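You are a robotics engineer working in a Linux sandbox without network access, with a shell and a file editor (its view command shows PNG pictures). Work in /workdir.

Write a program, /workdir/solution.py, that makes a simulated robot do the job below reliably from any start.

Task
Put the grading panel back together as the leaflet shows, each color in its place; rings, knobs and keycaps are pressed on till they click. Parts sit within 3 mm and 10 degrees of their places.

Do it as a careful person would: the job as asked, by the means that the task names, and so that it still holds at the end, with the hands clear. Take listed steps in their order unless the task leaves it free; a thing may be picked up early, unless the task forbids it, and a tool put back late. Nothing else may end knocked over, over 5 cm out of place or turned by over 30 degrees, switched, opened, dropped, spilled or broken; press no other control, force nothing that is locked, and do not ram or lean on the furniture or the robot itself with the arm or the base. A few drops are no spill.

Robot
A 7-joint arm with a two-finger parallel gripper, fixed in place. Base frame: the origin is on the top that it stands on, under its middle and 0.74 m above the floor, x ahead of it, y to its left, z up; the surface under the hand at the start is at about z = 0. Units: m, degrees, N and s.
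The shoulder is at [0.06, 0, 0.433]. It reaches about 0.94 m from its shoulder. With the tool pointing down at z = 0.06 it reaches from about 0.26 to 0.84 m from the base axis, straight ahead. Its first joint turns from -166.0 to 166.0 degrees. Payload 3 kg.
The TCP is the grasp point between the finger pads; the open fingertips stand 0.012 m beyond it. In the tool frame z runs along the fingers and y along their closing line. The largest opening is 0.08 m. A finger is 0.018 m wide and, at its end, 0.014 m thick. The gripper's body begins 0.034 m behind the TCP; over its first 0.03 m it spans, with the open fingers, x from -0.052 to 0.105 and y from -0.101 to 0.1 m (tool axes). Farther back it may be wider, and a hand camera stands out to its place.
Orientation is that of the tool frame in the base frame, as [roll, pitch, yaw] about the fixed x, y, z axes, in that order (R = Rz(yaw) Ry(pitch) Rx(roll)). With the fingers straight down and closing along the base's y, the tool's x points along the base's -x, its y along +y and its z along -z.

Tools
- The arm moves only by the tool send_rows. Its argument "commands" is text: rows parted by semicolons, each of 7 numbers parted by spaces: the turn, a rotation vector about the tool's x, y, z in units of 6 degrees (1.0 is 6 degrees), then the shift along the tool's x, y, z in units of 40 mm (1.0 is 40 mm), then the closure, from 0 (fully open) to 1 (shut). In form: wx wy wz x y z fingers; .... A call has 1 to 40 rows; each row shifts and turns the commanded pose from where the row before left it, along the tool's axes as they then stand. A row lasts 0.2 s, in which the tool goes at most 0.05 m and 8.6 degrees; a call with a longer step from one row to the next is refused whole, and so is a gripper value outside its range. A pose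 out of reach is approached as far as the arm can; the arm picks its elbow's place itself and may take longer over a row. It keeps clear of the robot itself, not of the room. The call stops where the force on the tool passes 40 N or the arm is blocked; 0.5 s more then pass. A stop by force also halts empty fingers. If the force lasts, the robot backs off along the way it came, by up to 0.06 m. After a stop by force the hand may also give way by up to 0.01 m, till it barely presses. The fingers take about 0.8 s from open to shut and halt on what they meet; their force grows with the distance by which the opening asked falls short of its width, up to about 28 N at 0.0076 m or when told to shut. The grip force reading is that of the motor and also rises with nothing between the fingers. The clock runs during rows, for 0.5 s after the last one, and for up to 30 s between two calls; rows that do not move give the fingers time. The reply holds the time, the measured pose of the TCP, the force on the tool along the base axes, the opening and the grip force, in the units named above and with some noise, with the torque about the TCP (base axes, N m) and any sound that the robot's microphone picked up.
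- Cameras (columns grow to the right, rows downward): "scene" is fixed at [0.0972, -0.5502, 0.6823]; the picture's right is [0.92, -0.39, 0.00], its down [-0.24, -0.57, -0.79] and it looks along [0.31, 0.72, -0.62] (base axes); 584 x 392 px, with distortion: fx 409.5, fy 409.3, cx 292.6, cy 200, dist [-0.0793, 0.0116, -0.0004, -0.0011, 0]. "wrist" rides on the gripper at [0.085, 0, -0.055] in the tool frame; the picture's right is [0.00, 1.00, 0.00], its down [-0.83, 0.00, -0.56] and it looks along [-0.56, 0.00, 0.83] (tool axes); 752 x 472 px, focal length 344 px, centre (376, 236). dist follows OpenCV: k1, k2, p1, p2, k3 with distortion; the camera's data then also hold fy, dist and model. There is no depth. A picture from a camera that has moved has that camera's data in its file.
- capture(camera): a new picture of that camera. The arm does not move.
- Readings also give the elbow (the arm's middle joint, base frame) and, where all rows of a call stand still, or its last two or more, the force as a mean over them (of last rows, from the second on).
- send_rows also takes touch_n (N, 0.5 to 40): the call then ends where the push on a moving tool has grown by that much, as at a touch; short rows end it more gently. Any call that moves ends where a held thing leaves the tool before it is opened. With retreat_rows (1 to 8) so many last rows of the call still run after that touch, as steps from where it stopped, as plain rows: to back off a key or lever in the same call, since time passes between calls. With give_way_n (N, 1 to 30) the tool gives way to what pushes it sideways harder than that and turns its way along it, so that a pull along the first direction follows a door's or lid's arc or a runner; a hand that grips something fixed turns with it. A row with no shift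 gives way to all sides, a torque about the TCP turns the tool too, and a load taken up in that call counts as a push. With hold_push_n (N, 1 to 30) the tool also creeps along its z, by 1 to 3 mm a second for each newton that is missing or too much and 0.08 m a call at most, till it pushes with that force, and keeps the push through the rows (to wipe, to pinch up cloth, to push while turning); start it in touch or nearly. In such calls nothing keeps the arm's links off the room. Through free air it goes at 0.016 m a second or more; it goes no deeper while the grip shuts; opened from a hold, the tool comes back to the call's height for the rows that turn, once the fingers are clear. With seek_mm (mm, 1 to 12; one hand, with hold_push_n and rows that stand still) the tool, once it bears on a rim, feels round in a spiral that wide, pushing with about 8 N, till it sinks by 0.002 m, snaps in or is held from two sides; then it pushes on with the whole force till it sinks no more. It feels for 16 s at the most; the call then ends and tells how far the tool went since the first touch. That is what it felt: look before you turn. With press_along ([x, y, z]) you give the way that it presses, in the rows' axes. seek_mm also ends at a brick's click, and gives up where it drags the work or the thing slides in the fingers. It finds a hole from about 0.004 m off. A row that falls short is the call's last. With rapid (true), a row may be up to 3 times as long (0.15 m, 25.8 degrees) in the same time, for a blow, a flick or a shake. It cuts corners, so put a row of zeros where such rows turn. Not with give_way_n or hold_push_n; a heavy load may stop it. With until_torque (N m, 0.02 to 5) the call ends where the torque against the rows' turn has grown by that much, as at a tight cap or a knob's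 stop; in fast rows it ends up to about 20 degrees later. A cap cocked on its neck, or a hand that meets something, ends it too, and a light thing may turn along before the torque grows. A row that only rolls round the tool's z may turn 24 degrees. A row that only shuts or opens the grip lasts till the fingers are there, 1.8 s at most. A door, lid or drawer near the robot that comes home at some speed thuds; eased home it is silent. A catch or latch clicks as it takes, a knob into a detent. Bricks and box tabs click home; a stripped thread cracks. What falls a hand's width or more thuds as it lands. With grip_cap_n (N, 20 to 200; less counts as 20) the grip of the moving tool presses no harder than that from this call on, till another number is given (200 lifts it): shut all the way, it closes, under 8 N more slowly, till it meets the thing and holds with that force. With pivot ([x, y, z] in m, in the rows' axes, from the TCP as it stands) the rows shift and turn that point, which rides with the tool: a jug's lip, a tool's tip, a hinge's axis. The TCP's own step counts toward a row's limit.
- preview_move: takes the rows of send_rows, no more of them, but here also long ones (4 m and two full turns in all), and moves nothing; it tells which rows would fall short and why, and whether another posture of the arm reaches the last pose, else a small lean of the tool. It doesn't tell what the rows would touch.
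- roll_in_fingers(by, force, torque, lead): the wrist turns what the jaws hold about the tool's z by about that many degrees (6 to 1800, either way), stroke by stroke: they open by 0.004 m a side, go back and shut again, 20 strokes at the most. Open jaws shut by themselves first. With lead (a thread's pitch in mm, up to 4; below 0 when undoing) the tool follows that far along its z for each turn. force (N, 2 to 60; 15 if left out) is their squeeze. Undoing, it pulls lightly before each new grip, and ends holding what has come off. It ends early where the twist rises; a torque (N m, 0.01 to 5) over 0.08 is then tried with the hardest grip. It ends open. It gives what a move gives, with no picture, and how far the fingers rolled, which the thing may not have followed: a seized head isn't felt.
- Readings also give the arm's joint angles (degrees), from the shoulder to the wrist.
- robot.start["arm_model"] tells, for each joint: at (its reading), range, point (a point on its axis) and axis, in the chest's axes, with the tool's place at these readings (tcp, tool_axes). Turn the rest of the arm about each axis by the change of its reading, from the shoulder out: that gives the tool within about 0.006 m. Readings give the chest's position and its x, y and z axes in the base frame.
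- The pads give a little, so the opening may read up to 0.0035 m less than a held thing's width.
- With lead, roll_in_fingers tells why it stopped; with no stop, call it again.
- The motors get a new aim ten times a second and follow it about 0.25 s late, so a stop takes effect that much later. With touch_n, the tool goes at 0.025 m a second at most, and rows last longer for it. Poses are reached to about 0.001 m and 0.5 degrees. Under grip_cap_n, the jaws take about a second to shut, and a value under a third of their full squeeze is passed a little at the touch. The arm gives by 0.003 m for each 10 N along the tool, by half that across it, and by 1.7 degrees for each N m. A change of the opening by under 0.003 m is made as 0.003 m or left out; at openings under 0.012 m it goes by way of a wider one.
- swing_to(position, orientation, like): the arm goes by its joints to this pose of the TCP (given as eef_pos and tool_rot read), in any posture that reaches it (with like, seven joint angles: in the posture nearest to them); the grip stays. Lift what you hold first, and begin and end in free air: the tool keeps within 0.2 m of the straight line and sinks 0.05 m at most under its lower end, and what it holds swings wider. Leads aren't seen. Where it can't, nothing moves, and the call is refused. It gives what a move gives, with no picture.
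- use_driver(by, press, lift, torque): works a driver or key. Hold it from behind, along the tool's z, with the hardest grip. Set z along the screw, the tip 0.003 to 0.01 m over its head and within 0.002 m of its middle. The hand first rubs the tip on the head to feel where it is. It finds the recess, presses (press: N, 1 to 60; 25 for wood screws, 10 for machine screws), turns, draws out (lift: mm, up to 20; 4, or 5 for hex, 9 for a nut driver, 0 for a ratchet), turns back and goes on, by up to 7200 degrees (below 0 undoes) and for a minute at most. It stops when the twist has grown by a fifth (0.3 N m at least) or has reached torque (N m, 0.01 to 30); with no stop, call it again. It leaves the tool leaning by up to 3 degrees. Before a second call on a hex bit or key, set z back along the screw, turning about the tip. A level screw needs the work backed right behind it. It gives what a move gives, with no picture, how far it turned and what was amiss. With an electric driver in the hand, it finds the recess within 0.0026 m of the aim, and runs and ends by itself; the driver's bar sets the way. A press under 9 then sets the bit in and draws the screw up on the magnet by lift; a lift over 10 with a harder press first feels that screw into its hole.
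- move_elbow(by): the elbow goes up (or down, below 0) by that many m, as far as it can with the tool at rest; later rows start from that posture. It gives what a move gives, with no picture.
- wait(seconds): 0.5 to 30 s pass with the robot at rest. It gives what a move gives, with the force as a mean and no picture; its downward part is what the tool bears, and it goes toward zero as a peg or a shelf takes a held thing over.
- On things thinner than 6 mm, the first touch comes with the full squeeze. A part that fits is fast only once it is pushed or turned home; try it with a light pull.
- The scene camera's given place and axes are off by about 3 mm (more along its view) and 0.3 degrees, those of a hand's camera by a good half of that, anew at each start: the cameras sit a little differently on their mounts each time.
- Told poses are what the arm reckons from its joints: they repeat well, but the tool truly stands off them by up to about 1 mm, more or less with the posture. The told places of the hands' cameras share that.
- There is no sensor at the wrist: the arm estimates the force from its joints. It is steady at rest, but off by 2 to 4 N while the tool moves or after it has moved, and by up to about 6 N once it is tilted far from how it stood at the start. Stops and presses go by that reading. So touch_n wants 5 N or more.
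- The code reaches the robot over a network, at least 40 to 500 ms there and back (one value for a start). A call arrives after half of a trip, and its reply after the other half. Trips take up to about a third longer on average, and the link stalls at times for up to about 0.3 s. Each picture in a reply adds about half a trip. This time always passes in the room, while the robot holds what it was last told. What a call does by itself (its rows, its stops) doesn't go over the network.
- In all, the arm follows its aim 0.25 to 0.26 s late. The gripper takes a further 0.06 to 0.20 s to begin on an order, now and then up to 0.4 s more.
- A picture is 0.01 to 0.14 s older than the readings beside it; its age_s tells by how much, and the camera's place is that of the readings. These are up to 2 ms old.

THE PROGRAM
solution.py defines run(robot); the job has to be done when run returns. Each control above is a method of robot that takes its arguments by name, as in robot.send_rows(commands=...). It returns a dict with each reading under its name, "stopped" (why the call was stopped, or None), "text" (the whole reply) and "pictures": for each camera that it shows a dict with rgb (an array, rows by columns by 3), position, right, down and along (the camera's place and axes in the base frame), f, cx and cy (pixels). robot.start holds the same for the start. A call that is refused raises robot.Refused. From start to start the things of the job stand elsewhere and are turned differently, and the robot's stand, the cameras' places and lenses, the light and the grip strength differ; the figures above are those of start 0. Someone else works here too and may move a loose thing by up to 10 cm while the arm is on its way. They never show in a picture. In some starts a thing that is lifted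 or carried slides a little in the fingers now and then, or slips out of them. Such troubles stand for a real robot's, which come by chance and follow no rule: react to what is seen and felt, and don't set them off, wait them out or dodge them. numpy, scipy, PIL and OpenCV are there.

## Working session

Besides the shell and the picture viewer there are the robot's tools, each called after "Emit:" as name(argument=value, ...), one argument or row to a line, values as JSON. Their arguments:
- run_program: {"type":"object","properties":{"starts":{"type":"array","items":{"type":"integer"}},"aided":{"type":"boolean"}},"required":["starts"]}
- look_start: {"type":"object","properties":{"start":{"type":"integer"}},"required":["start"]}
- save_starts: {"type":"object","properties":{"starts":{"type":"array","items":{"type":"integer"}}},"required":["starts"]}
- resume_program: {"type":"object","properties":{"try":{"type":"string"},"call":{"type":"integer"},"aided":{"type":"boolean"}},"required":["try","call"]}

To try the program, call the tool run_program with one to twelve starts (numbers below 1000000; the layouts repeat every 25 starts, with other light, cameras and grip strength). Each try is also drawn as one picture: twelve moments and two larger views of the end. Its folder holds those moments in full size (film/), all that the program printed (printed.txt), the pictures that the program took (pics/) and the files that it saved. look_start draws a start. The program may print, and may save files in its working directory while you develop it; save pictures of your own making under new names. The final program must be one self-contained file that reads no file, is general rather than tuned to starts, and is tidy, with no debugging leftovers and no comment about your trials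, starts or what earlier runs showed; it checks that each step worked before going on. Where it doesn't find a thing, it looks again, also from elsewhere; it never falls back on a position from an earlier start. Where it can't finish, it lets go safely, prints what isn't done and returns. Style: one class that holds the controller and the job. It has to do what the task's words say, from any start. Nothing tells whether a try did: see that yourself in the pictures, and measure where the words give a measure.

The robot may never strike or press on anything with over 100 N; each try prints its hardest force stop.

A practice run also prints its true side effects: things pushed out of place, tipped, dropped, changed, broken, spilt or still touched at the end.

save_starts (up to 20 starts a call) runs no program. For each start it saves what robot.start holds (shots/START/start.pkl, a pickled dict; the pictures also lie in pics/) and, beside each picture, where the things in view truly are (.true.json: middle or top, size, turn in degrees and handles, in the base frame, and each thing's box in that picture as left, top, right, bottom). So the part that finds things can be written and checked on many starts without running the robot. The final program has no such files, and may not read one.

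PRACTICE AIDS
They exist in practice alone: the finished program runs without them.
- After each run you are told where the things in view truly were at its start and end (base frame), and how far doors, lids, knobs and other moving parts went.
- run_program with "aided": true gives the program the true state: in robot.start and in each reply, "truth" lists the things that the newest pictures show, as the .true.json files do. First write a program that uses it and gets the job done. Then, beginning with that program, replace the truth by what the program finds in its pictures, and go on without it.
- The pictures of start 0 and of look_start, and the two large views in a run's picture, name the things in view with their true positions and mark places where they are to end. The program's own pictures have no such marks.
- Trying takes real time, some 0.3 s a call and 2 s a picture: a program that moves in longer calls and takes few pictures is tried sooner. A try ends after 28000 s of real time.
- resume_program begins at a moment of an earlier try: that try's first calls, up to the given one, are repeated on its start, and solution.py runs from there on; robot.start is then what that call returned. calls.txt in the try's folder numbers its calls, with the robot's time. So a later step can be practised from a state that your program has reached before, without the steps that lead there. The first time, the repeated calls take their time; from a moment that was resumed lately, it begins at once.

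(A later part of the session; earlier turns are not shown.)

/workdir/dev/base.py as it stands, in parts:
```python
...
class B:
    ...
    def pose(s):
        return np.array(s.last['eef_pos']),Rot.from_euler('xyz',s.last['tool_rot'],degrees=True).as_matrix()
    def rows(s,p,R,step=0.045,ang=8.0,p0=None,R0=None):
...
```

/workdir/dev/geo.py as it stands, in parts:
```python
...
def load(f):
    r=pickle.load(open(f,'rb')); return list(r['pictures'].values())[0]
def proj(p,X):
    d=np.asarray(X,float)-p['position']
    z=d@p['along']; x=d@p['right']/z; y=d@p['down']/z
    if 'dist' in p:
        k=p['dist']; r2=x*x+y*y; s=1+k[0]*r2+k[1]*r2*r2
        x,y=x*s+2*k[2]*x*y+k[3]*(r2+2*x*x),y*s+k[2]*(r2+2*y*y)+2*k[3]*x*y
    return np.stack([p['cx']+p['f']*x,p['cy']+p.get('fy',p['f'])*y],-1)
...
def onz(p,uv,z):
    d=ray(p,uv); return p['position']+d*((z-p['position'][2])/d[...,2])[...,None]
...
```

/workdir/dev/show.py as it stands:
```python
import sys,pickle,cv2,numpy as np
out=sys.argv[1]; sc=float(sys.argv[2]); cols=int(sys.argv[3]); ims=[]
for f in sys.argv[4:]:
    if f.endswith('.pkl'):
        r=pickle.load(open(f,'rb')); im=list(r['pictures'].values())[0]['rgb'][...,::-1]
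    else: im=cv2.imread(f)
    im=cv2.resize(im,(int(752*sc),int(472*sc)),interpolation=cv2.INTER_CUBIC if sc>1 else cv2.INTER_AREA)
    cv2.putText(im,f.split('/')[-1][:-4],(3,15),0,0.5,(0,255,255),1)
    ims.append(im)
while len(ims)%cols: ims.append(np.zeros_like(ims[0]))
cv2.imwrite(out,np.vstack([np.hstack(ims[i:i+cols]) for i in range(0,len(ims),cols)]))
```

```bash
cd /workdir; grep "^P" runs/006_start0/printed.txt | head -82 | sed -e 's/would fall short: row . (row .: //' -e "s/the arm would meet the robot's body/BODY/" -e 's/(1 is at the shoulder)//' -e 's/no clear posture reaches the last pose from here/NONE/' -e 's/another posture of the arm reaches the last pose/OTHER/' -e 's/every row is in reach/OK/' -e 's/short by//' | cut -c1-170; R=runs/006_start0; python3 dev/show.py dev/a.jpg 0.85 3 $R/h?.pkl runs/005_start0/s0.pkl
```

```text
P 0.185 0.0 180 0 3 would fall short: row 2, 3 (row 2: BODY;  0.016 m and 2.0 degrees; NONE)
P 0.185 0.0 180 15 3 BODY;  0.071 m and 2.0 degrees; NONE)
P 0.185 0.0 180 25 3 BODY;  0.057 m and 2.0 degrees; NONE; it does with the tool turned by [-19.0, 21.0, 9.0] degrees about the base axes)
P 0.185 0.0 180 35 3 BODY;  0.037 m and 3.0 degrees; NONE; it does with the tool turned by [0.0, 15.0, 0.0] degrees about the base axes)
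P 0.185 0.0 180 45 3 BODY;  0.004 m and 1.0 degrees; NONE; it does with the tool turned by [-8.0, 11.0, 7.0] degrees about the base axes)
P 0.185 0.0 150 0 3 would fall short: row 2, 3 (row 2: BODY;  0.013 m and 2.0 degrees; NONE)
P 0.185 0.0 150 15 3 BODY;  0.068 m and 10.0 degrees; NONE; it does with the tool turned by [-7.0, 29.0, 5.0] degrees about the base axes)
P 0.185 0.0 150 25 3 BODY;  0.055 m and 8.0 degrees; NONE; it does with the tool turned by [-6.0, 28.0, 9.0] degrees about the base axes)
P 0.185 0.0 150 35 3 BODY;  0.037 m and 6.0 degrees; NONE; it does with the tool turned by [-2.0, 14.0, 6.0] degrees about the base axes)
P 0.185 0.0 150 45 3 BODY;  0.008 m and 2.0 degrees; NONE; it does with the tool turned by [-9.0, 5.0, 11.0] degrees about the base axes)
P 0.185 0.0 120 0 3 joint 4, 6 at its end ;  0.061 m and 19.0 degrees; NONE)
P 0.185 0.0 120 15 3 BODY;  0.045 m and 14.0 degrees; NONE)
P 0.185 0.0 120 25 3 BODY;  0.041 m and 12.0 degrees; NONE)
P 0.185 0.0 120 35 3 BODY;  0.038 m and 12.0 degrees; NONE)
P 0.185 0.0 120 45 3 BODY;  0.035 m and 11.0 degrees; NONE; it does with the tool turned by [-11.0, 18.0, 21.0] degrees about the base axes)
P 0.185 0.0 90 0 4 would fall short: row 3, 4 (row 3: BODY;  0.013 m and 6.0 degrees; NONE)
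P 0.185 0.0 90 15 3 BODY;  0.061 m and 27.0 degrees; NONE)
P 0.185 0.0 90 25 3 BODY;  0.06 m and 26.0 degrees; NONE)
P 0.185 0.0 90 35 4 would fall short: row 3, 4 (row 3: BODY;  0.008 m and 4.0 degrees; NONE)
P 0.185 0.0 90 45 4 would fall short: row 3, 4 (row 3: BODY;  0.007 m and 3.0 degrees; NONE)
P 0.185 0.0 0 0 6 would fall short: row 5, 6 (row 5: BODY;  0.037 m and 32.0 degrees; NONE; it does with the tool turned by [-21.0, 21.0, 0.0] degrees about the base axes
P 0.185 0.0 0 -15 6 BODY;  0.003 m and 3.0 degrees; NONE; it does with the tool turned by [-10.0, 11.0, 3.0] degrees about the base axes)
P 0.185 0.0 0 -25 6 OK
P 0.185 0.0 0 -35 6 joint 7 at its end ;  0.009 m and 8.0 degrees; OTHER)
P 0.185 0.0 0 -45 6 joint 7 at its end ;  0.012 m and 9.0 degrees; OTHER)
P 0.21 0.0 180 0 2 BODY;  0.053 m and 6.0 degrees; NONE)
P 0.21 0.0 180 15 2 BODY;  0.039 m and 1.0 degrees; NONE; it does with the tool turned by [-21.0, 21.0, 5.0] degrees about the base axes)
P 0.21 0.0 180 25 2 BODY;  0.021 m and 1.0 degrees; NONE; it does with the tool turned by [-10.0, 11.0, 4.0] degrees about the base axes)
P 0.21 0.0 180 35 2 OK
P 0.21 0.0 180 45 2 OK
P 0.21 0.0 150 0 2 BODY;  0.048 m and 9.0 degrees; NONE; it does with the tool turned by [-8.0, 29.0, 0.0] degrees about the base axes)
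P 0.21 0.0 150 15 2 BODY;  0.03 m and 5.0 degrees; NONE; it does with the tool turned by [-4.0, 14.0, 3.0] degrees about the base axes)
P 0.21 0.0 150 25 2 BODY;  0.014 m and 2.0 degrees; NONE; it does with the tool turned by [-12.0, 7.0, 6.0] degrees about the base axes)
P 0.21 0.0 150 35 2 OK
P 0.21 0.0 150 45 2 OK
P 0.21 0.0 120 0 3 BODY;  0.029 m and 10.0 degrees; NONE; it does with the tool turned by [8.0, 29.0, 0.0] degrees about the base axes)
P 0.21 0.0 120 15 2 BODY;  0.024 m and 8.0 degrees; NONE; it does with the tool turned by [-15.0, 25.0, 8.0] degrees about the base axes)
P 0.21 0.0 120 25 2 BODY;  0.02 m and 7.0 degrees; NONE; it does with the tool turned by [-14.0, 24.0, 13.0] degrees about the base axes)
P 0.21 0.0 120 35 3 BODY;  0.016 m and 6.0 degrees; NONE; it does with the tool turned by [-6.0, 11.0, 9.0] degrees about the base axes)
P 0.21 0.0 120 45 3 BODY;  0.011 m and 4.0 degrees; NONE; it does with the tool turned by [-5.0, 9.0, 11.0] degrees about the base axes)
P 0.21 0.0 90 0 4 BODY;  0.046 m and 23.0 degrees; NONE)
P 0.21 0.0 90 15 3 BODY;  0.04 m and 20.0 degrees; NONE)
P 0.21 0.0 90 25 3 BODY;  0.039 m and 19.0 degrees; NONE)
P 0.21 0.0 90 35 4 BODY;  0.038 m and 19.0 degrees; NONE)
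P 0.21 0.0 90 45 4 BODY;  0.037 m and 18.0 degrees; NONE)
P 0.21 0.0 0 0 6 OK
P 0.21 0.0 0 -15 6 OK
P 0.21 0.0 0 -25 6 OK
P 0.21 0.0 0 -35 6 joint 7 at its end ;  0.009 m and 9.0 degrees; OTHER)
P 0.21 0.0 0 -45 6 joint 7 at its end ;  0.011 m and 10.0 degrees; OTHER)
P 0.235 0.0 180 0 2 BODY;  0.033 m and 4.0 degrees; NONE; it does with the tool turned by [0.0, 15.0, 0.0] degrees about the base axes)
P 0.235 0.0 180 15 2 OK
P 0.235 0.0 180 25 2 OK
P 0.235 0.0 180 35 2 OK
P 0.235 0.0 180 45 2 OK
P 0.235 0.0 150 0 2 BODY;  0.018 m and 4.0 degrees; NONE; it does with the tool turned by [-4.0, 14.0, 0.0] degrees about the base axes)
P 0.235 0.0 150 15 2 OK
P 0.235 0.0 150 25 2 OK
P 0.235 0.0 150 35 2 OK
P 0.235 0.0 150 45 2 OK
P 0.235 0.0 120 0 3 BODY;  0.008 m and 3.0 degrees; NONE; it does with the tool turned by [-8.0, 13.0, 0.0] degrees about the base axes)
P 0.235 0.0 120 15 2 OK
P 0.235 0.0 120 25 2 OK
P 0.235 0.0 120 35 3 OK
P 0.235 0.0 120 45 3 OK
P 0.235 0.0 90 0 4 BODY;  0.018 m and 10.0 degrees; NONE; it does with the tool turned by [0.0, 15.0, 0.0] degrees about the base axes)
P 0.235 0.0 90 15 3 BODY;  0.016 m and 9.0 degrees; NONE; it does with the tool turned by [0.0, 14.0, 4.0] degrees about the base axes)
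P 0.235 0.0 90 25 3 BODY;  0.016 m and 9.0 degrees; NONE; it does with the tool turned by [0.0, 14.0, 6.0] degrees about the base axes)
P 0.235 0.0 90 35 4 BODY;  0.015 m and 8.0 degrees; NONE; it does with the tool turned by [0.0, 12.0, 9.0] degrees about the base axes)
P 0.235 0.0 90 45 4 BODY;  0.014 m and 8.0 degrees; NONE; it does with the tool turned by [0.0, 11.0, 11.0] degrees about the base axes)
P 0.235 0.0 0 0 6 OK
P 0.235 0.0 0 -15 6 OK
P 0.235 0.0 0 -25 6 OK
P 0.235 0.0 0 -35 6 joint 7 at its end ;  0.008 m and 9.0 degrees; OTHER)
P 0.235 0.0 0 -45 6 joint 2, 7 at its end ;  0.009 m and 10.0 degrees; OTHER)
P 0.26 0 180 0 2 OK
P 0.26 0 180 15 2 OK
P 0.26 0 180 25 2 OK
P 0.26 0 180 35 2 OK
P 0.26 0 180 45 2 OK
P 0.26 0 150 0 2 OK
P 0.26 0 150 15 2 OK
```

View /workdir/dev/a.jpg

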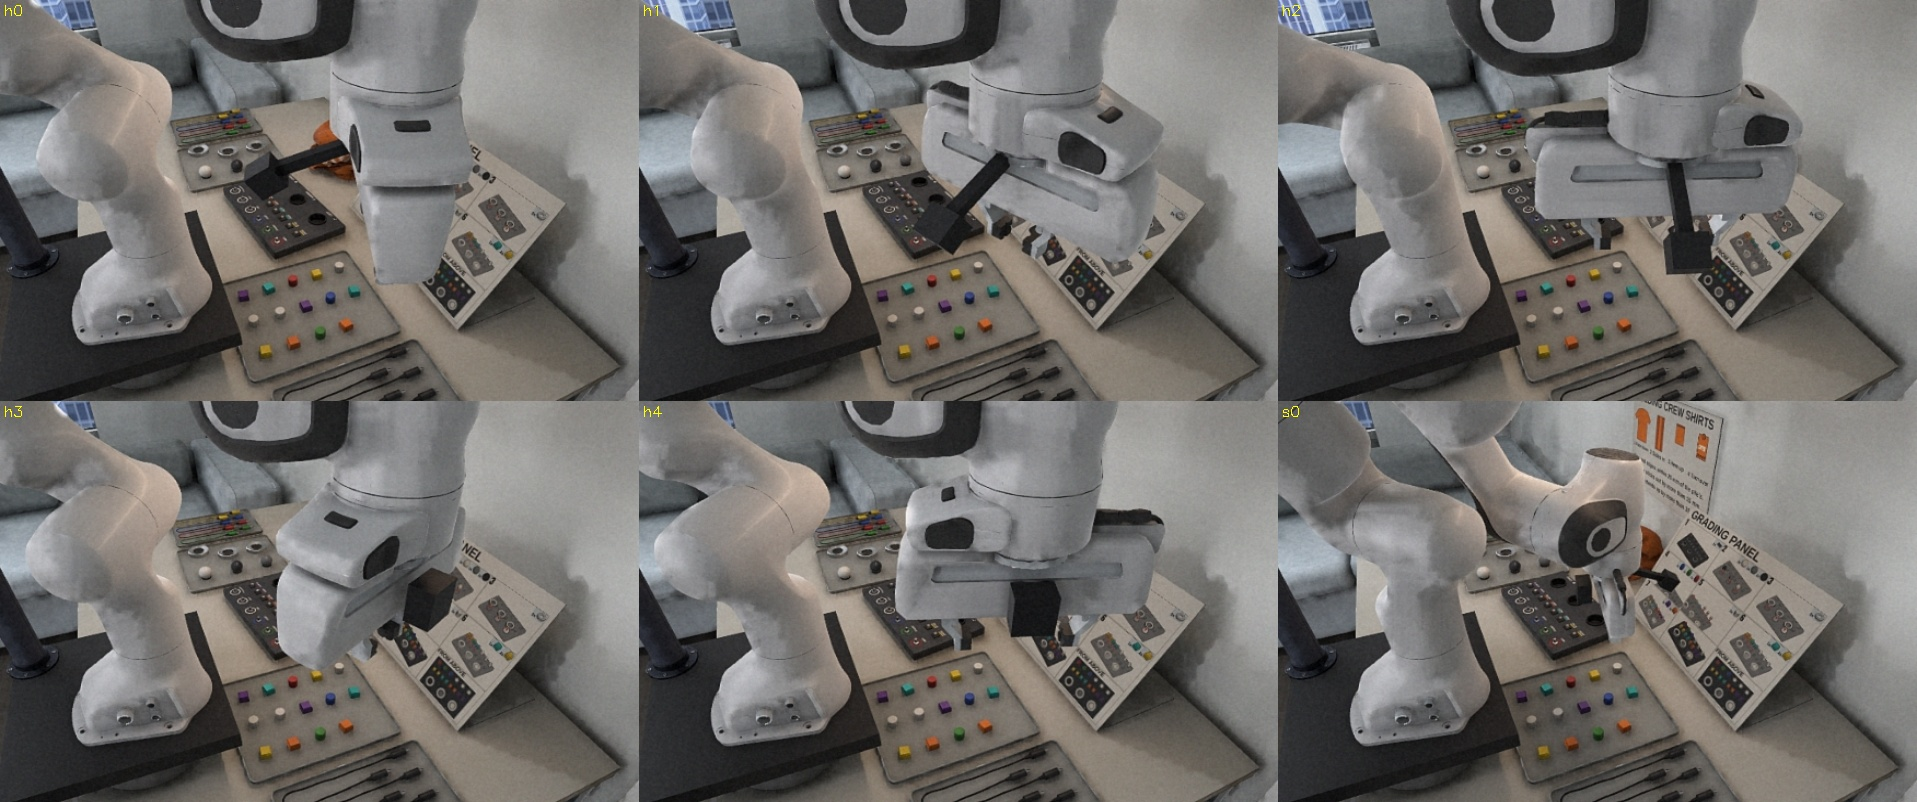

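```bash
cd /workdir; R=runs/005_start0; python3 dev/show.py dev/a.jpg 0.6 4 $R/v*.pkl $R/l0.pkl $R/l1.pkl; python3 - <<'E'
import sys;sys.path.insert(0,'dev')
from geo import *
a=load('runs/005_start0/v00.pkl')['rgb'][300:472,276:476];b=load('runs/004_start0/ring2.pkl')['rgb'][300:472,120:320]
im=cv2.resize(np.hstack([a,b]),None,fx=4,fy=4,interpolation=cv2.INTER_CUBIC)
im=(255*(im/255.)**0.55).astype(np.uint8)
cv2.imwrite('dev/b.jpg',im[...,::-1])
E
grep -E "err mm|out of" $R/printed.txt | cut -c1-150
```

```text
   err mm [-0.8  0.6 -0.4] deg [ 0.1  0.  -0. ]
   err mm [ 0.15 -0.56  0.61] deg [ 0.07  0.1  -0.19]
   err mm [0.27 0.18 0.14] deg [-0.16 -0.    0.08]
   err mm [0.94 0.   0.16] deg [ 0.2 -0.2 -0.1]
   err mm [-0.24 -0.63  0.  ] deg [-0.43  0.   -0.39]
   err mm [-0.89 -0.12  0.05] deg [0.1 0.  0.2]
   err mm [0.43 0.07 0.15] deg [0.16 0.2  0.38]
   err mm [ 0.17  0.02 -0.75] deg [ 0.3 -0.  -0.1]
   err mm [-0.23  0.64 -0.26] deg [ 0.1 -0.4 -0.2]
   err mm [ 0.37 -0.48  0.66] deg [-0.15  0.2   0.3 ]
   err mm [-0.09  0.28 -0.25] deg [-0.1  0.2  0. ]
   err mm [ 0.08 -0.71  0.65] deg [-0.1  0.2  0.1]
   err mm [0.07 0.34 0.2 ] deg [ 0.15 -0.3  -0.3 ]
   err mm [-0.01 -0.18 -0.35] deg [0.2 0.4 0.4]
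   err mm [ 0.52 -0.13  0.77] deg [ 0.04 -0.1  -0.38]
   err mm [-0.5  0.2 -0.4] deg [ 0.17  0.2  -0.2 ]
   err mm [-0.6  0.2 -0.9] deg [-0.5 -0.3  0.3]
   err mm [-0.5  0.   2. ] deg [0.1 0.1 0.1]
   err mm [-0.3  0.8 -0.6] deg [-0.2  0.3 -0.3]
out of reach, approached as far as the arm can: row 8 (row 8: the arm would meet the robot's body; short by 0.019 m and 6.0 degrees)
   err mm [  6.1 -38.5  19. ] deg [-1.00e-02  1.00e-01  1.36e+01]
out of reach, approached as far as the arm can: row 1 (row 1: the arm would meet the robot's body; short by 0.028 m and 8.0 degrees)
   err mm [  36.7 -189.    19.4] deg [5.00e-02 1.40e-01 5.37e+01]
```

View /workdir/dev/a.jpg

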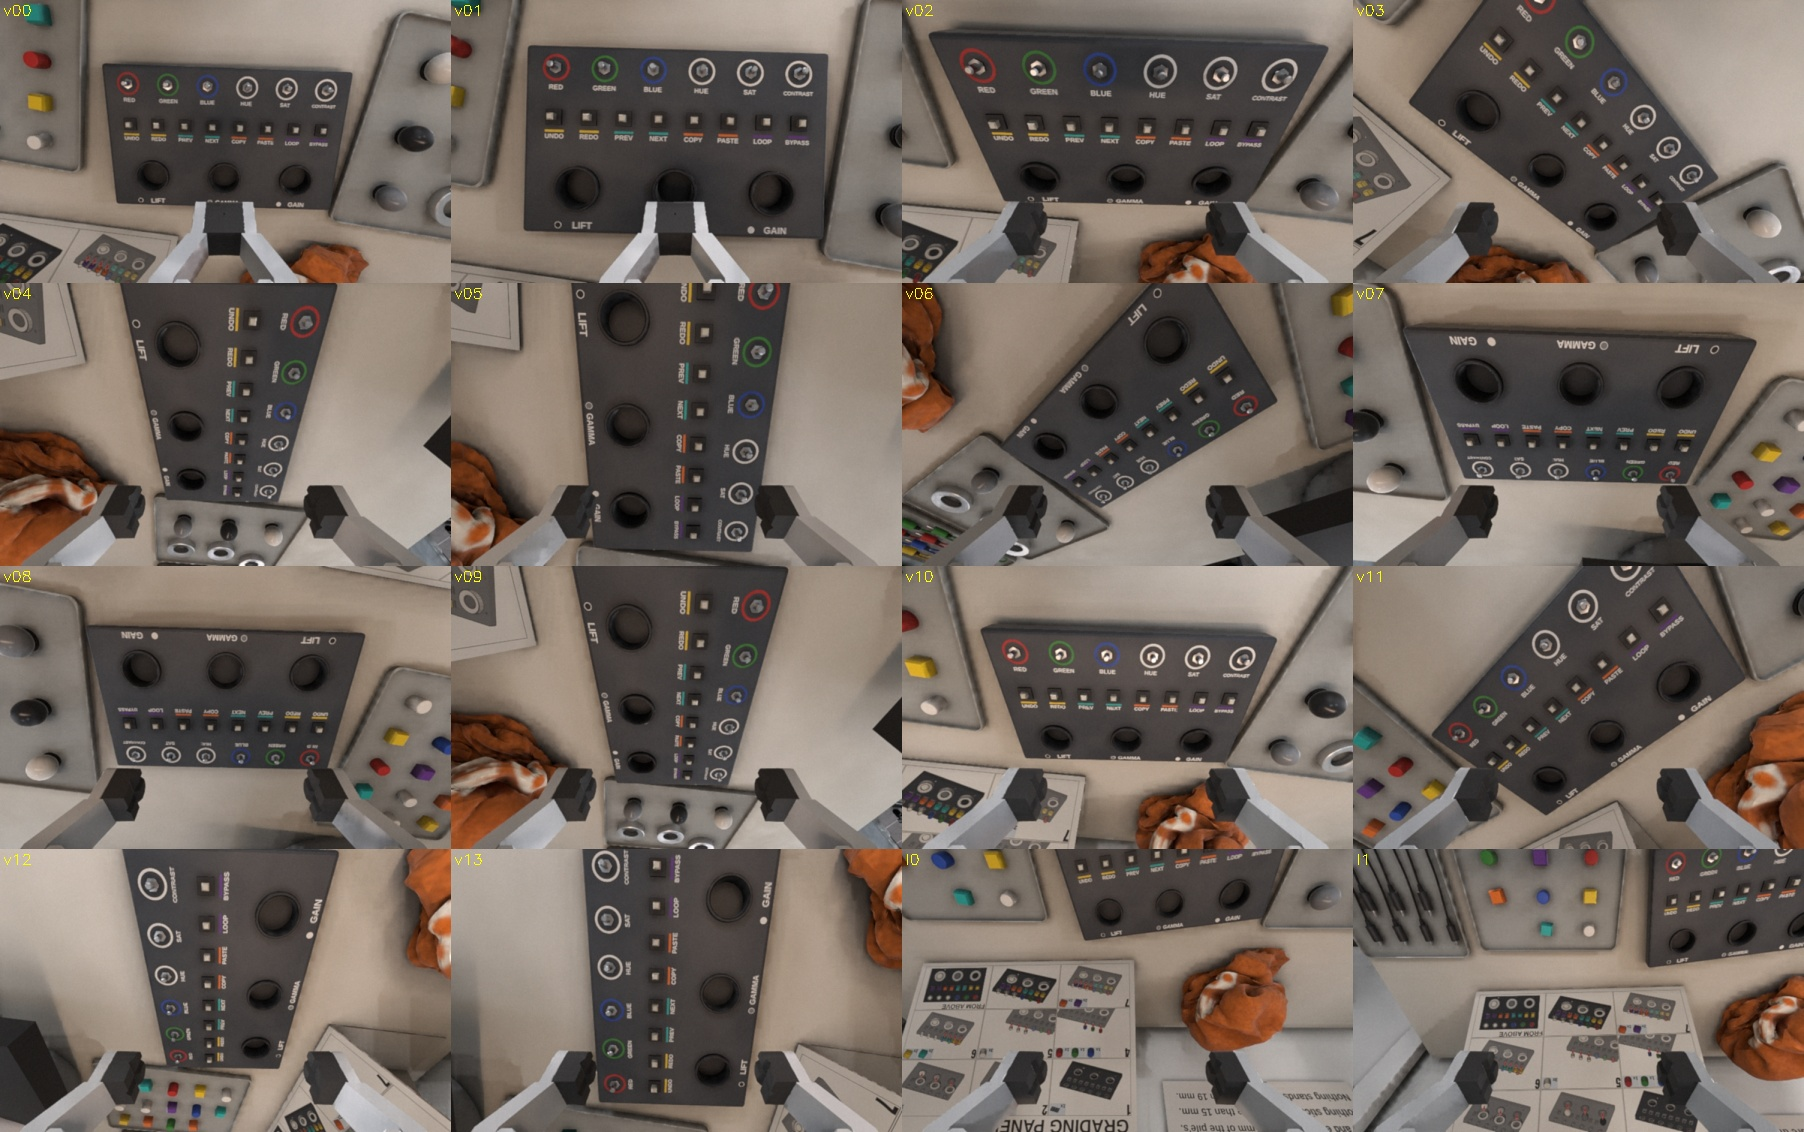

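View /workdir/dev/b.jpg

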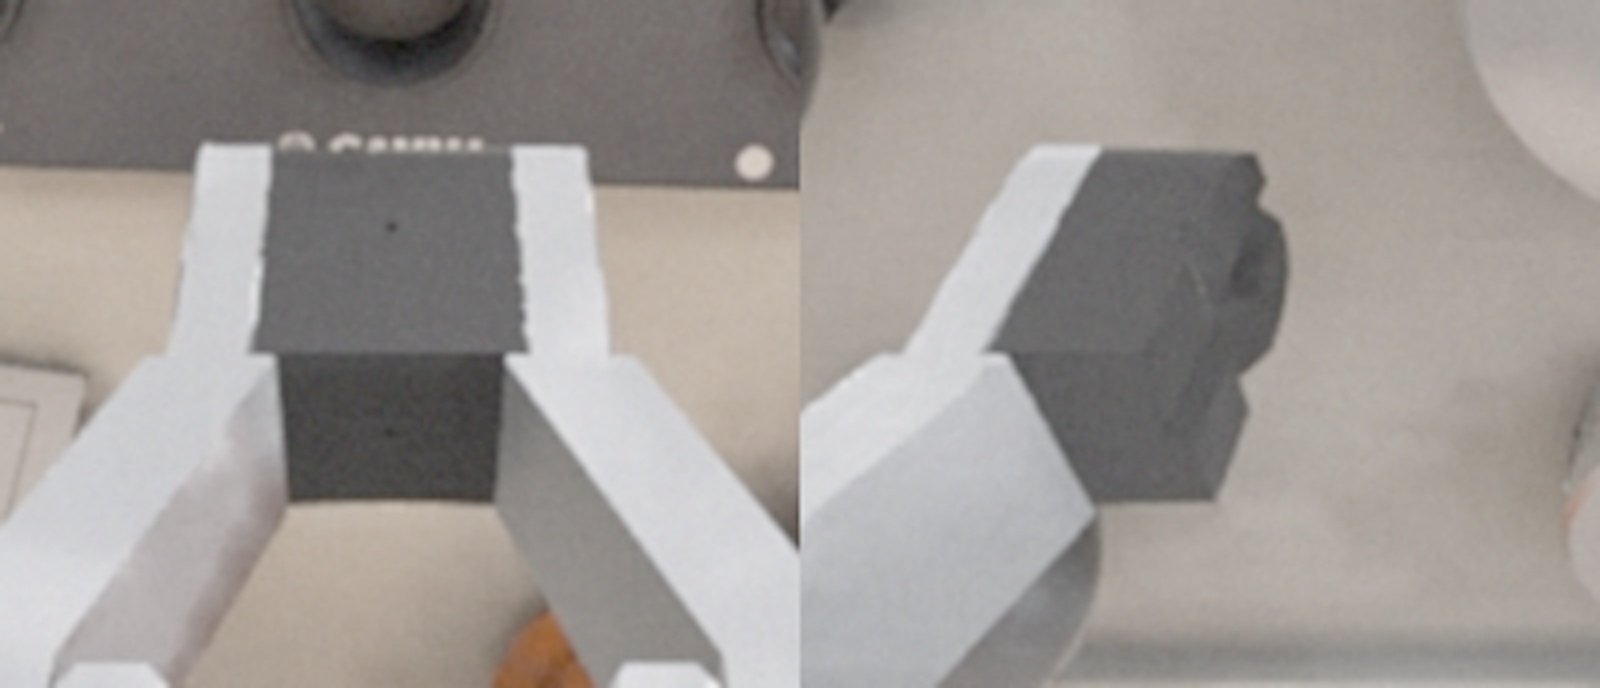

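```bash
cd /workdir/dev; cat > t2.py <<'E'
from geo import *
import glob
from scipy.optimize import least_squares
from scipy.spatial.transform import Rotation as Rot
files=sorted(glob.glob('../runs/005_start0/v*.pkl'))
rs=[pickle.load(open(f,'rb')) for f in files]
pics=[r['pictures']['wrist'] for r in rs]
for r,p in zip(rs,pics):
    R=Rot.from_euler('xyz',r['tool_rot'],degrees=True).as_matrix()
    C=np.stack([p['right'],p['down'],p['along']],1)
    print(np.round(1000*R.T@(p['position']-r['eef_pos']),2),np.round(Rot.from_matrix(R.T@C).as_euler('xyz',degrees=True),2))
COL=dict(red=(1,-.6,-.4),green=(-.5,1,-.5),blue=(-.5,-.3,1),white=(.33,.33,.33),yellow=(.6,.5,-.6),teal=(-.7,.7,.5),orange=(1,0,-.7),purple=(.3,-1,.8))
feats=[('ring',c,(-.1175+.047*k,.0684)) for k,c in enumerate(['red','green','blue','white','white','white'])]+[('bar',c,(-.118+.0337*k,.007)) for k,c in enumerate(['yellow']*2+['teal']*2+['orange']*2+['purple']*2)]+[('dot','white',(u,-.0845)) for u in (-.1132,-.019,.075)]
def corr(p,m):
    C=np.stack([p['right'],p['down'],p['along']],1); U,_,V=np.linalg.svd(C);C=U@V
    q=dict(p); q['position']=p['position']+C@m[:3]/1000
    C=C@Rot.from_rotvec(np.radians(m[3:6])).as_matrix(); q['right'],q['down'],q['along']=C.T; q['f']=p['f']+m[6]
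    return q
def world(P,uv):
    c,s=np.cos(np.radians(P[3])),np.sin(np.radians(P[3])); uv=np.asarray(uv)
    return np.stack([P[0]+c*uv[...,0]-s*uv[...,1],P[1]+s*uv[...,0]+c*uv[...,1],P[2]+0*uv[...,0]],-1)
res=.00025
def meas(p,P,kind,col,uv,S=14):
    h={'ring':60,'bar':50,'dot':20}[kind]
    g=np.arange(-h-S,h+S+1)*res; U,V=np.meshgrid(g,g)
    m=proj(p,world(P,np.stack([uv[0]+U,uv[1]+V],-1))).astype(np.float32)-.5
    if m[...,0].min()<0 or m[...,0].max()>751 or m[...,1].min()<0 or m[...,1].max()>471: return
    im=cv2.remap(p['rgb'].astype(np.float32)@np.float32(COL[col]),m[...,0],m[...,1],cv2.INTER_CUBIC)
    U,V=U[S:-S,S:-S],V[S:-S,S:-S]; r=np.hypot(U,V)
    if kind=='ring': T=abs(r-.0117)<.0013; M=(r>.0092)&(r<.0145)
    elif kind=='bar': T=(abs(U)<.0094)&(abs(V)<.0014); M=(abs(U)<.012)&(abs(V)<.0028)
    else: T=abs(r-.003)<.0007 if uv[0]<0 else r<.0036; M=r<.005
    T=cv2.GaussianBlur(T.astype(np.float32),(0,0),1.5)
    c=cv2.matchTemplate(im,T,cv2.TM_CCOEFF_NORMED,mask=M.astype(np.float32))
    j,i=np.unravel_index(np.argmax(c),c.shape)
    if min(i,j)==0 or max(i,j)==2*S or c[j,i]<.7: return
    sub=lambda a,b,c:.5*(a-c)/(a-2*b+c)
    d=np.array([i-S+sub(*c[j,i-1:i+2]),j-S+sub(*c[j-1:j+2,i])])*res
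    return proj(p,world(P,np.array(uv)+d)),c[j,i]
P=np.array([.342,.256,.024,98.]);m=np.zeros(7);F=np.array([f[2] for f in feats])
for it in range(3):
    obs=[]
    for k,p in enumerate(pics):
        for j,f in enumerate(feats):
            o=meas(corr(p,m),P,f[0],f[1],F[j])
            if o: obs.append((k,j,o[0],o[1]))
    K=np.array([o[0] for o in obs]);J=np.array([o[1] for o in obs]);O=np.array([o[2] for o in obs])
    F0=np.array([f[2] for f in feats])
    def fun(x):
        P=np.r_[x[:3]/1000,x[3]];m=x[4:11];F=x[11:].reshape(-1,2)/1000
        r=np.zeros_like(O)
        for k,p in enumerate(pics): r[K==k]=proj(corr(p,m),world(P,F[J[K==k]]))-O[K==k]
        return np.r_[r.ravel(),((F-F0)*1000*.02).ravel(),m[6]*FP]
    FP=10
    s=least_squares(fun,np.r_[P[:3]*1000,P[3],m,F.ravel()*1000],loss='soft_l1',f_scale=.3)
    x=s.x;P=np.r_[x[:3]/1000,x[3]];m=x[4:11];F=x[11:].reshape(-1,2)/1000
    r=s.fun[:2*len(O)].reshape(-1,2)
    print(len(O),P,np.round(m,3),'rms',np.sqrt((r**2).mean()),np.median(abs(r)))
print(np.round(F*1000,2))
for k in range(len(pics)): print(k,(K==k).sum(),np.round(r[K==k].mean(0),2),np.round(r[K==k].std(0),2))
print('sd',np.round(np.sqrt(np.diag(np.linalg.inv(s.jac.T@s.jac)))[:11]*.2,3))
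q=corr(pics[0],m);R=Rot.from_euler('xyz',rs[0]['tool_rot'],degrees=True).as_matrix();print('mount',R.T@(q['position']-rs[0]['eef_pos']))
pickle.dump((P,m,F),open('ba.pkl','wb'))
FP=0.001;s=least_squares(fun,s.x,loss='soft_l1',f_scale=.3);print(np.round(s.x[:11],2),np.sqrt((s.fun**2).mean()))
E
python3 t2.py
```

```text
Traceback (most recent call last):
  File "/workdir/dev/t2.py", line 9, in <module>
    R=Rot.from_euler('xyz',r['tool_rot'],degrees=True).as_matrix()
                           ~^^^^^^^^^^^^
KeyError: 'tool_rot'
```

```bash
cd /workdir/dev; python3 -c "
import pickle
r=pickle.load(open('../runs/005_start0/v00.pkl','rb'))
print({k:v for k,v in r.items() if k!='pictures'}); print({k:v for k,v in r['pictures']['wrist'].items() if k!='rgb'})"
python3 - <<'E'
s=open('t2.py').read()
a=s.index('for r,p in zip');b=s.index('COL=')
s=s[:a]+s[b:]
s='\n'.join(l for l in s.split('\n') if not l.startswith('q=corr'))
open('t2.py','w').write(s)
E
python3 t2.py; grep -E "^eef_pos|^tool_rot" ../runs/005_start0/printed.txt | sed -n 3,6p
```

```text
{'stopped': None, 'text': 'taken', 'taken': ''}
{'position': array([0.2776, 0.244 , 0.2759]), 'right': array([-0.1749,  0.9846, -0.    ]), 'down': array([0.9545, 0.1696, 0.2451]), 'along': array([ 0.2414,  0.0428, -0.9695]), 'f': 344.3, 'cx': 376.0, 'cy': 236.0, 'age_s': 0.049}
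157 [3.40325140e-01 2.55712938e-01 2.59830976e-02 9.80823462e+01] [ 1.054e+00 -9.600e-01  2.016e+00  7.800e-02 -1.400e-01  8.800e-02
 -1.000e-03] rms 0.13397413401973915 0.0981471311288118
226 [3.40303636e-01 2.55674361e-01 2.60623271e-02 9.81546913e+01] [ 9.710e-01 -1.016e+00  2.028e+00  6.400e-02 -1.240e-01  1.800e-02
 -1.000e-03] rms 0.14292729417808972 0.09990104112060294
226 [3.40303807e-01 2.55674401e-01 2.60628501e-02 9.81539962e+01] [ 9.720e-01 -1.016e+00  2.030e+00  6.400e-02 -1.240e-01  1.900e-02
 -1.000e-03] rms 0.14235562896141293 0.09781802294193653
[[-114.98   67.2 ]
 [ -69.03   67.14]
 [ -23.1    67.08]
 [  22.83   67.02]
 [  68.75   66.97]
 [ 114.66   66.91]
 [-115.59    7.29]
 [ -82.6     7.27]
 [ -49.64    7.24]
 [ -16.69    7.21]
 [  16.28    7.12]
 [  49.23    7.08]
 [  82.15    7.04]
 [ 115.12    7.03]
 [-110.21  -82.15]
 [ -18.33  -82.22]
 [  73.54  -82.29]]
0 16 [-0.14 -0.06] [0.05 0.04]
1 16 [-0.03 -0.08] [0.08 0.05]
2 17 [-0.    0.03] [0.04 0.04]
3 16 [ 0.21 -0.16] [0.11 0.09]
4 17 [0.07 0.17] [0.03 0.08]
5 14 [-0.02 -0.04] [0.05 0.07]
6 16 [-0.07 -0.04] [0.07 0.06]
7 17 [-0.09 -0.07] [0.07 0.09]
8 17 [-0.06  0.19] [0.08 0.06]
9 17 [-0.11 -0.14] [0.05 0.07]
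10 16 [ 0.08 -0.07] [0.05 0.03]
11 16 [0.12 0.26] [0.05 0.05]
12 16 [ 0.25 -0.11] [0.07 0.05]
13 15 [-0.16  0.19] [0.04 0.06]
sd [2.442 2.471 0.053 1.515 0.087 0.065 0.233 0.015 0.021 0.047 0.02 ]
[ 3.4030e+02  2.5567e+02  2.6070e+01  9.8150e+01  9.7000e-01 -1.0000e+00
  2.0300e+00  7.0000e-02 -1.2000e-01  2.0000e-02 -1.9000e-01] 0.13735498611257183
eef_pos: [0.3391, 0.2549, 0.1958]
tool_rot: [180.0, -20.1, -169.8]
eef_pos: [0.3804, 0.2629, 0.131]
tool_rot: [179.9, -34.0, -170.1]
```

```bash
cd /workdir/dev; cat > t3.py <<'E'
from geo import *
import glob
from scipy.spatial.transform import Rotation as Rot
src=open('t2.py').read(); exec(src[src.index('def corr'):src.index('res=.00025')])
P,m,F=pickle.load(open('ba.pkl','rb'))
P[3]+=np.degrees(np.arctan2(F[5,1]-F[0,1],F[5,0]-F[0,0])); P[:2]=world(P,np.array([-.00016,.00005]))[:2]
pics=[corr(load(f),m) for f in sorted(glob.glob('../runs/005_start0/v*.pkl'))]
g=np.arange(-120,121)*.0001;U,V=np.meshgrid(g,-g)
def stack(uv,z,s=1):
    Q=P.copy();Q[2]=z;out=[]
    for p in pics:
        mm=proj(p,world(Q,np.stack([uv[0]+U*s,uv[1]+V*s],-1))).astype(np.float32)-.5
        out.append(cv2.remap(p['rgb'],mm[...,0],mm[...,1],cv2.INTER_CUBIC).astype(float))
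    return np.array(out)
rows=[]
for uv,zs,s in [((.0165,.02),[.026,.028,.029,.030,.034,.035,.036,.037],1),((.023,.067),[.026,.027,.028,.029,.036,.037,.038,.039],1),((0,-.047),[.004,.006,.008,.026,.028,.03,.032,.034],2.2)]:
    row=[]
    for z in zs:
        im=np.median(stack(uv,z,s),0); im=np.uint8(255*np.clip(im/(255 if s==1 else 110),0,1)**.7).copy()
        cv2.putText(im,'%.0f'%(z*1000),(3,18),0,.6,(255,255,0),1)
        for k in range(0,241,20): im[:6,k]=im[k,:6]=(255,255,0)
        im[120,:12]=im[:12,120]=(255,0,0)
        row.append(im)
    rows.append(np.hstack(row))
cv2.imwrite('a.png',np.vstack(rows)[...,::-1])
print(P)
s=load('../runs/006_start0/h0.pkl')
k=584/639
print('plate',onz(s,np.array([[241,343],[194,211],[0,250],[0,390]])*[k,392/401],0.1))
print('leaflet foot',onz(s,np.array([[458,330]])*[k,392/401],0.0))
E
python3 t3.py; python3 -c "
import cv2
from geo import *
a=load('../runs/005_start0/l1.pkl')['rgb'];b=load('../runs/005_start0/l2.pkl')['rgb'];c=load('../runs/005_start0/l0.pkl')['rgb'];d=load('../runs/005_start0/l3.pkl')['rgb']
cv2.imwrite('b.jpg',np.vstack([np.hstack([a,b]),np.hstack([c,d])])[...,::-1])"
```

```text
[3.40276794e-01 2.55508961e-01 2.60628501e-02 9.80806221e+01]
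plate [[ 0.13945006 -0.15051972  0.1       ]
 [ 0.13877039  0.21440967  0.1       ]
 [-0.23439154  0.23444685  0.1       ]
 [-0.19722462 -0.10467175  0.1       ]]
leaflet foot [[ 0.51373558 -0.20910816  0.        ]]
```

View /workdir/dev/a.png

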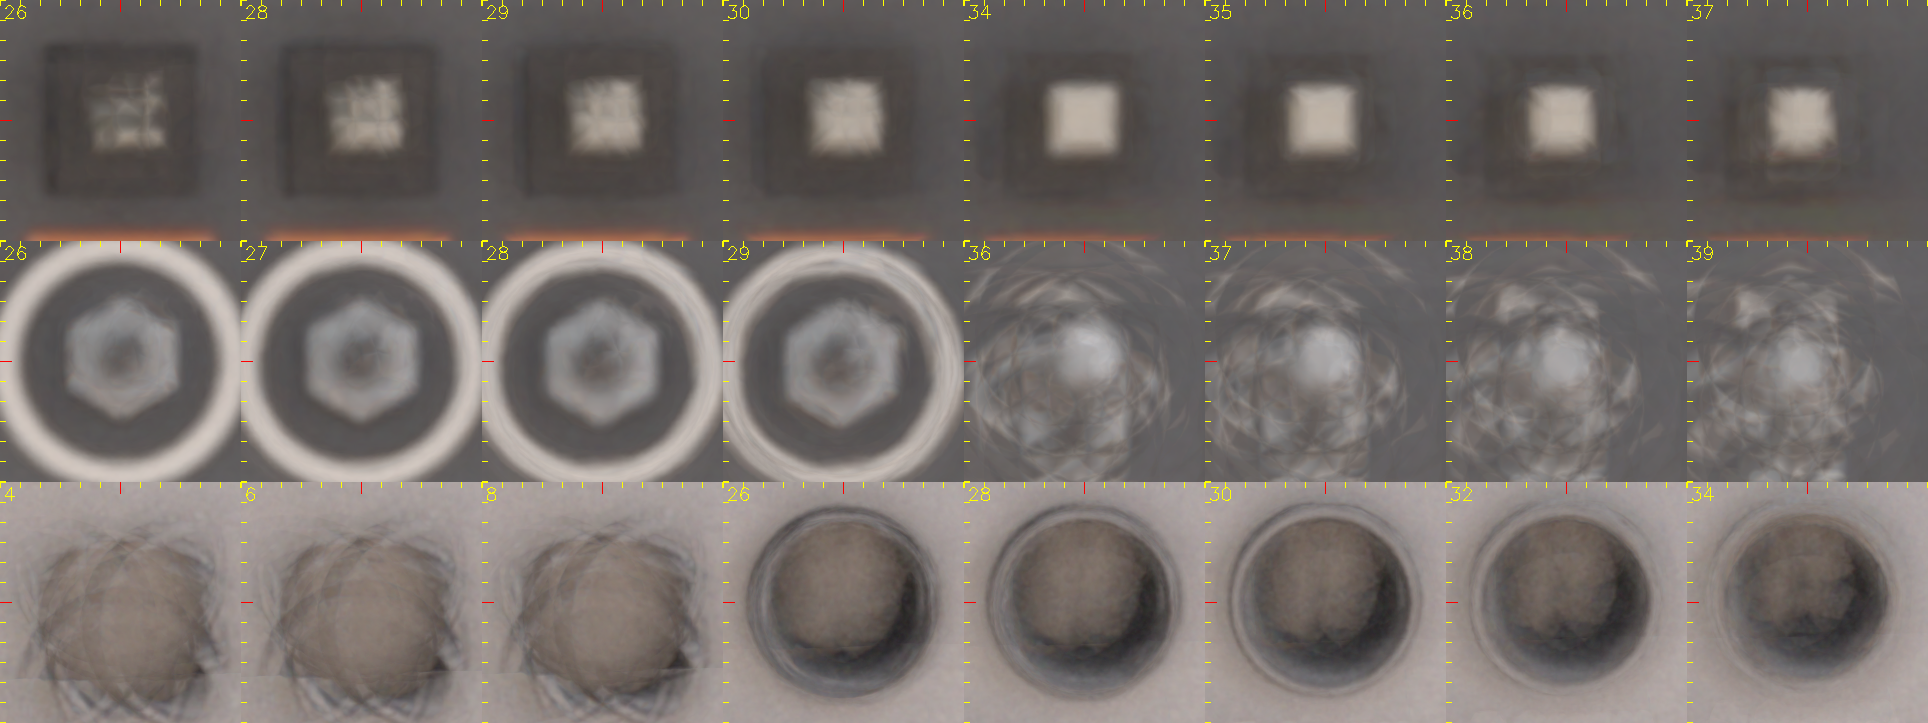

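View /workdir/dev/b.jpg

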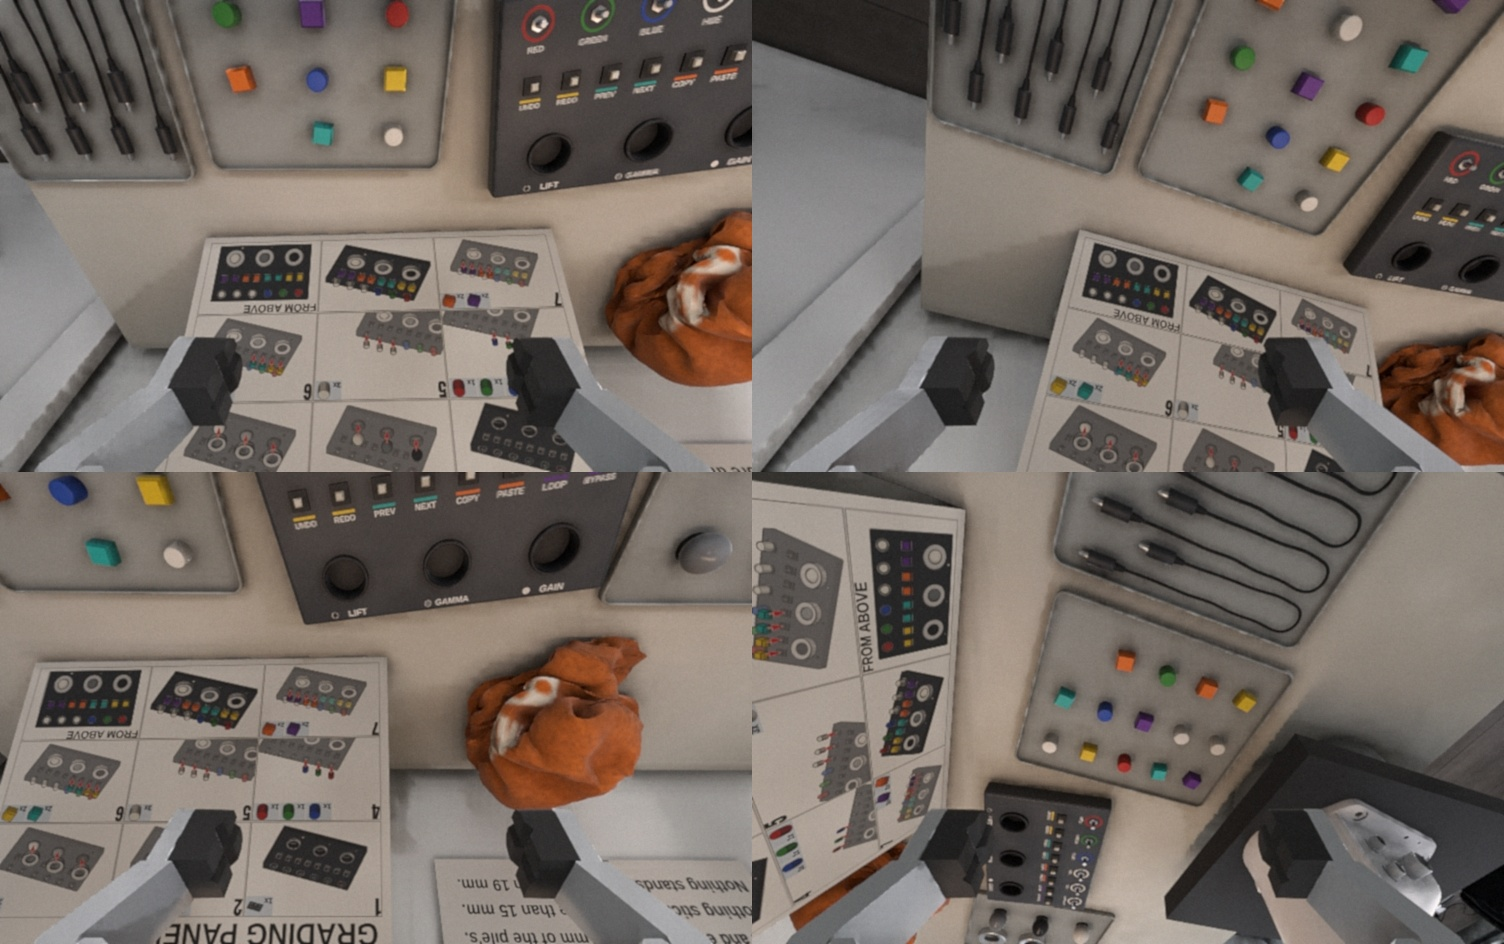

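```bash
cd /workdir; cat > dev/base2.py <<'E'
import numpy as np, cv2, pickle, time
from scipy.spatial.transform import Rotation as Rot
def down(yaw, lean=0.0):
    c,s=np.cos(np.radians(yaw)),np.sin(np.radians(yaw))
    R=np.array([[c,s,0],[s,-c,0],[0,0,-1.0]])
    return R@Rot.from_rotvec([0,np.radians(lean),0]).as_matrix()
class B:
    def __init__(s,robot):
        s.r=robot; s.last=robot.start; s.g=1-s.last['opening']/.08; s.cp,s.cR=s.pose()
    def pose(s):
        return np.array(s.last['eef_pos']),Rot.from_euler('xyz',s.last['tool_rot'],degrees=True).as_matrix()
    def rows(s,p,R,step=0.045,ang=8.0):
        p0,R0=s.cp,s.cR
        rv=Rot.from_matrix(R0.T@R).as_rotvec()
        n=max(1,int(np.ceil(np.linalg.norm(p-p0)/step)),int(np.ceil(np.degrees(np.linalg.norm(rv))/ang)))
        out=[];Rk=R0
        for k in range(n):
            d=Rk.T@(p-p0)/n
            out.append(list(np.degrees(rv)/n/6)+list(d/0.04)+[s.g])
            Rk=Rk@Rot.from_rotvec(rv/n).as_matrix()
        return out
    def send(s,rows,tag='',**k):
        s.last=r=s.r.send_rows(commands='; '.join(' '.join('%.5f'%v for v in r) for r in rows),**k)
        known=('stopped','text','t','eef_pos','tool_rot','wrist_force','wrist_torque','opening','grip_force','joint angles','elbow',"joints allow a turn about the tool's z of",'chest position','chest axes','truth','pictures')
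        print(tag,len(rows),k,'t',r['t'],r['eef_pos'],r['tool_rot'],'F',r['wrist_force'],'open',r['opening'],r['grip_force'],r['stopped'],{a:b for a,b in r.items() if a not in known})
        return r
    def move(s,p,R=None,tag='',hold=0,**k):
        R=s.cR if R is None else R; p=np.array(p,float)
        kk={a:k.pop(a) for a in ('step','ang') if a in k}
        s.send(s.rows(p,R,**kk)+[[0]*6+[s.g]]*hold,tag,**k)
        q,Q=s.pose(); print('     err mm',np.round((q-p)*1000,2),'deg',np.round(np.degrees(Rot.from_matrix(Q@R.T).as_rotvec()),2))
        if s.last['stopped'] or 'hold_push_n' in k or np.linalg.norm(q-p)>.004: s.cp,s.cR=q,Q
        else: s.cp,s.cR=p,R
    def grip(s,w,**k):
        s.g=1-w/.08; s.send([[0]*6+[s.g]],'grip',**k)
    def snap(s,name,cam='wrist'):
        r=dict(s.r.capture(camera=cam)); r['state']={a:b for a,b in s.last.items() if a!='pictures'}
        pickle.dump(r,open(name+'.pkl','wb'))
        return r
P0=np.array([.34028,.25551,.026,98.08])
def W(u,v,z):
    c,s=np.cos(np.radians(P0[3])),np.sin(np.radians(P0[3])); return np.array([P0[0]+c*u-s*v,P0[1]+s*u+c*v,z])
E
cat dev/base2.py > solution.py; cat >> solution.py <<'E'
def run(robot):
    b=B(robot)
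    b.move([0.36,0.2,0.2],down(180))
    for k in range(3): b.move(b.cp,tag='zero')
    for d in [(.0005,0,0),(.0005,0,0),(0,.0003,0),(0,-.0006,0),(0,0,-.01),(0,0,-.01),(0.002,0,0),(-.002,0,0)]: b.move(b.cp+d,tag='small')
    b.move(b.cp+(0,.1,0),hold=3); b.move(b.cp+(0,-.1,0),hold=3)
    # ball
    b.g=.35
    b.move([.295,.49,.09],down(238)); b.snap('ball_h')
    b.move([.295,.49,.030]); b.grip(0); b.move([.295,.49,.09]); b.snap('ball_g')
    b.move(W(-.092,-.047,.075),down(188)); b.snap('ball_t')
    b.move(W(-.092,-.047,.0435),touch_n=6); b.grip(.045); b.move(W(-.092,-.047,.1)); b.snap('ball_e')
    # ring
    b.g=0
    b.move([.295,.59,.08],down(220)); b.snap('ring_h')
    b.move([.295,.59,.0195]); b.grip(0); b.move([.295,.59,.09]); b.snap('ring_g')
    b.move(W(-.092,-.047,.075),down(188)); b.snap('ring_t')
    b.move(W(-.092,-.047,.035),touch_n=6,tag='touch',step=.004)
    b.move(b.cp,hold=10,hold_push_n=20,tag='push'); b.snap('ring_p')
    b.grip(.075); b.move(W(-.092,-.047,.1)); b.snap('ring_e')
    # knobs
    for k,(xy,off) in enumerate([((.284,.019),0),((.283,-.121),.001),((.334,-.051),.002)]):
        b.g=.6
        b.move([*xy,.08],down(180)); b.snap('knob%d_h'%k)
        b.move([*xy,.021]); b.grip(0); b.move([*xy,.09]); b.snap('knob%d_g'%k)
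        T=W(-.115+.046*k+off,.067,.07)
        b.move(T,down(188)); b.snap('knob%d_t'%k)
        b.move([*T[:2],.04],touch_n=6,tag='touch',step=.003)
        b.move(b.cp,hold=10,hold_push_n=15,tag='push'); b.snap('knob%d_p'%k)
        b.grip(.03); b.move([*T[:2],.1]); b.snap('knob%d_e'%k)
    for k,(xy,yaw,off) in enumerate([((.334,.019),180,0),((.234,.019),9,.001)]):
        b.g=.6
        if k: b.move([.3,.1,.12],down(95))
        b.move([*xy,.08],down(yaw)); b.snap('key%d_h'%k)
        b.move([*xy,.019]); b.grip(0); b.move([*xy,.09]); b.snap('key%d_g'%k)
        T=W(-.1155+.033*2*k+off,.0201,.07)
        b.move(T,down(98.08)); b.snap('key%d_t'%k)
        b.move([*T[:2],.037],touch_n=6,tag='touch',step=.003)
        b.move(b.cp,hold=10,hold_push_n=15,tag='push'); b.snap('key%d_p'%k)
        b.grip(.03); b.move([*T[:2],.1]); b.snap('key%d_e'%k)
E
```

```text
(no output)
```

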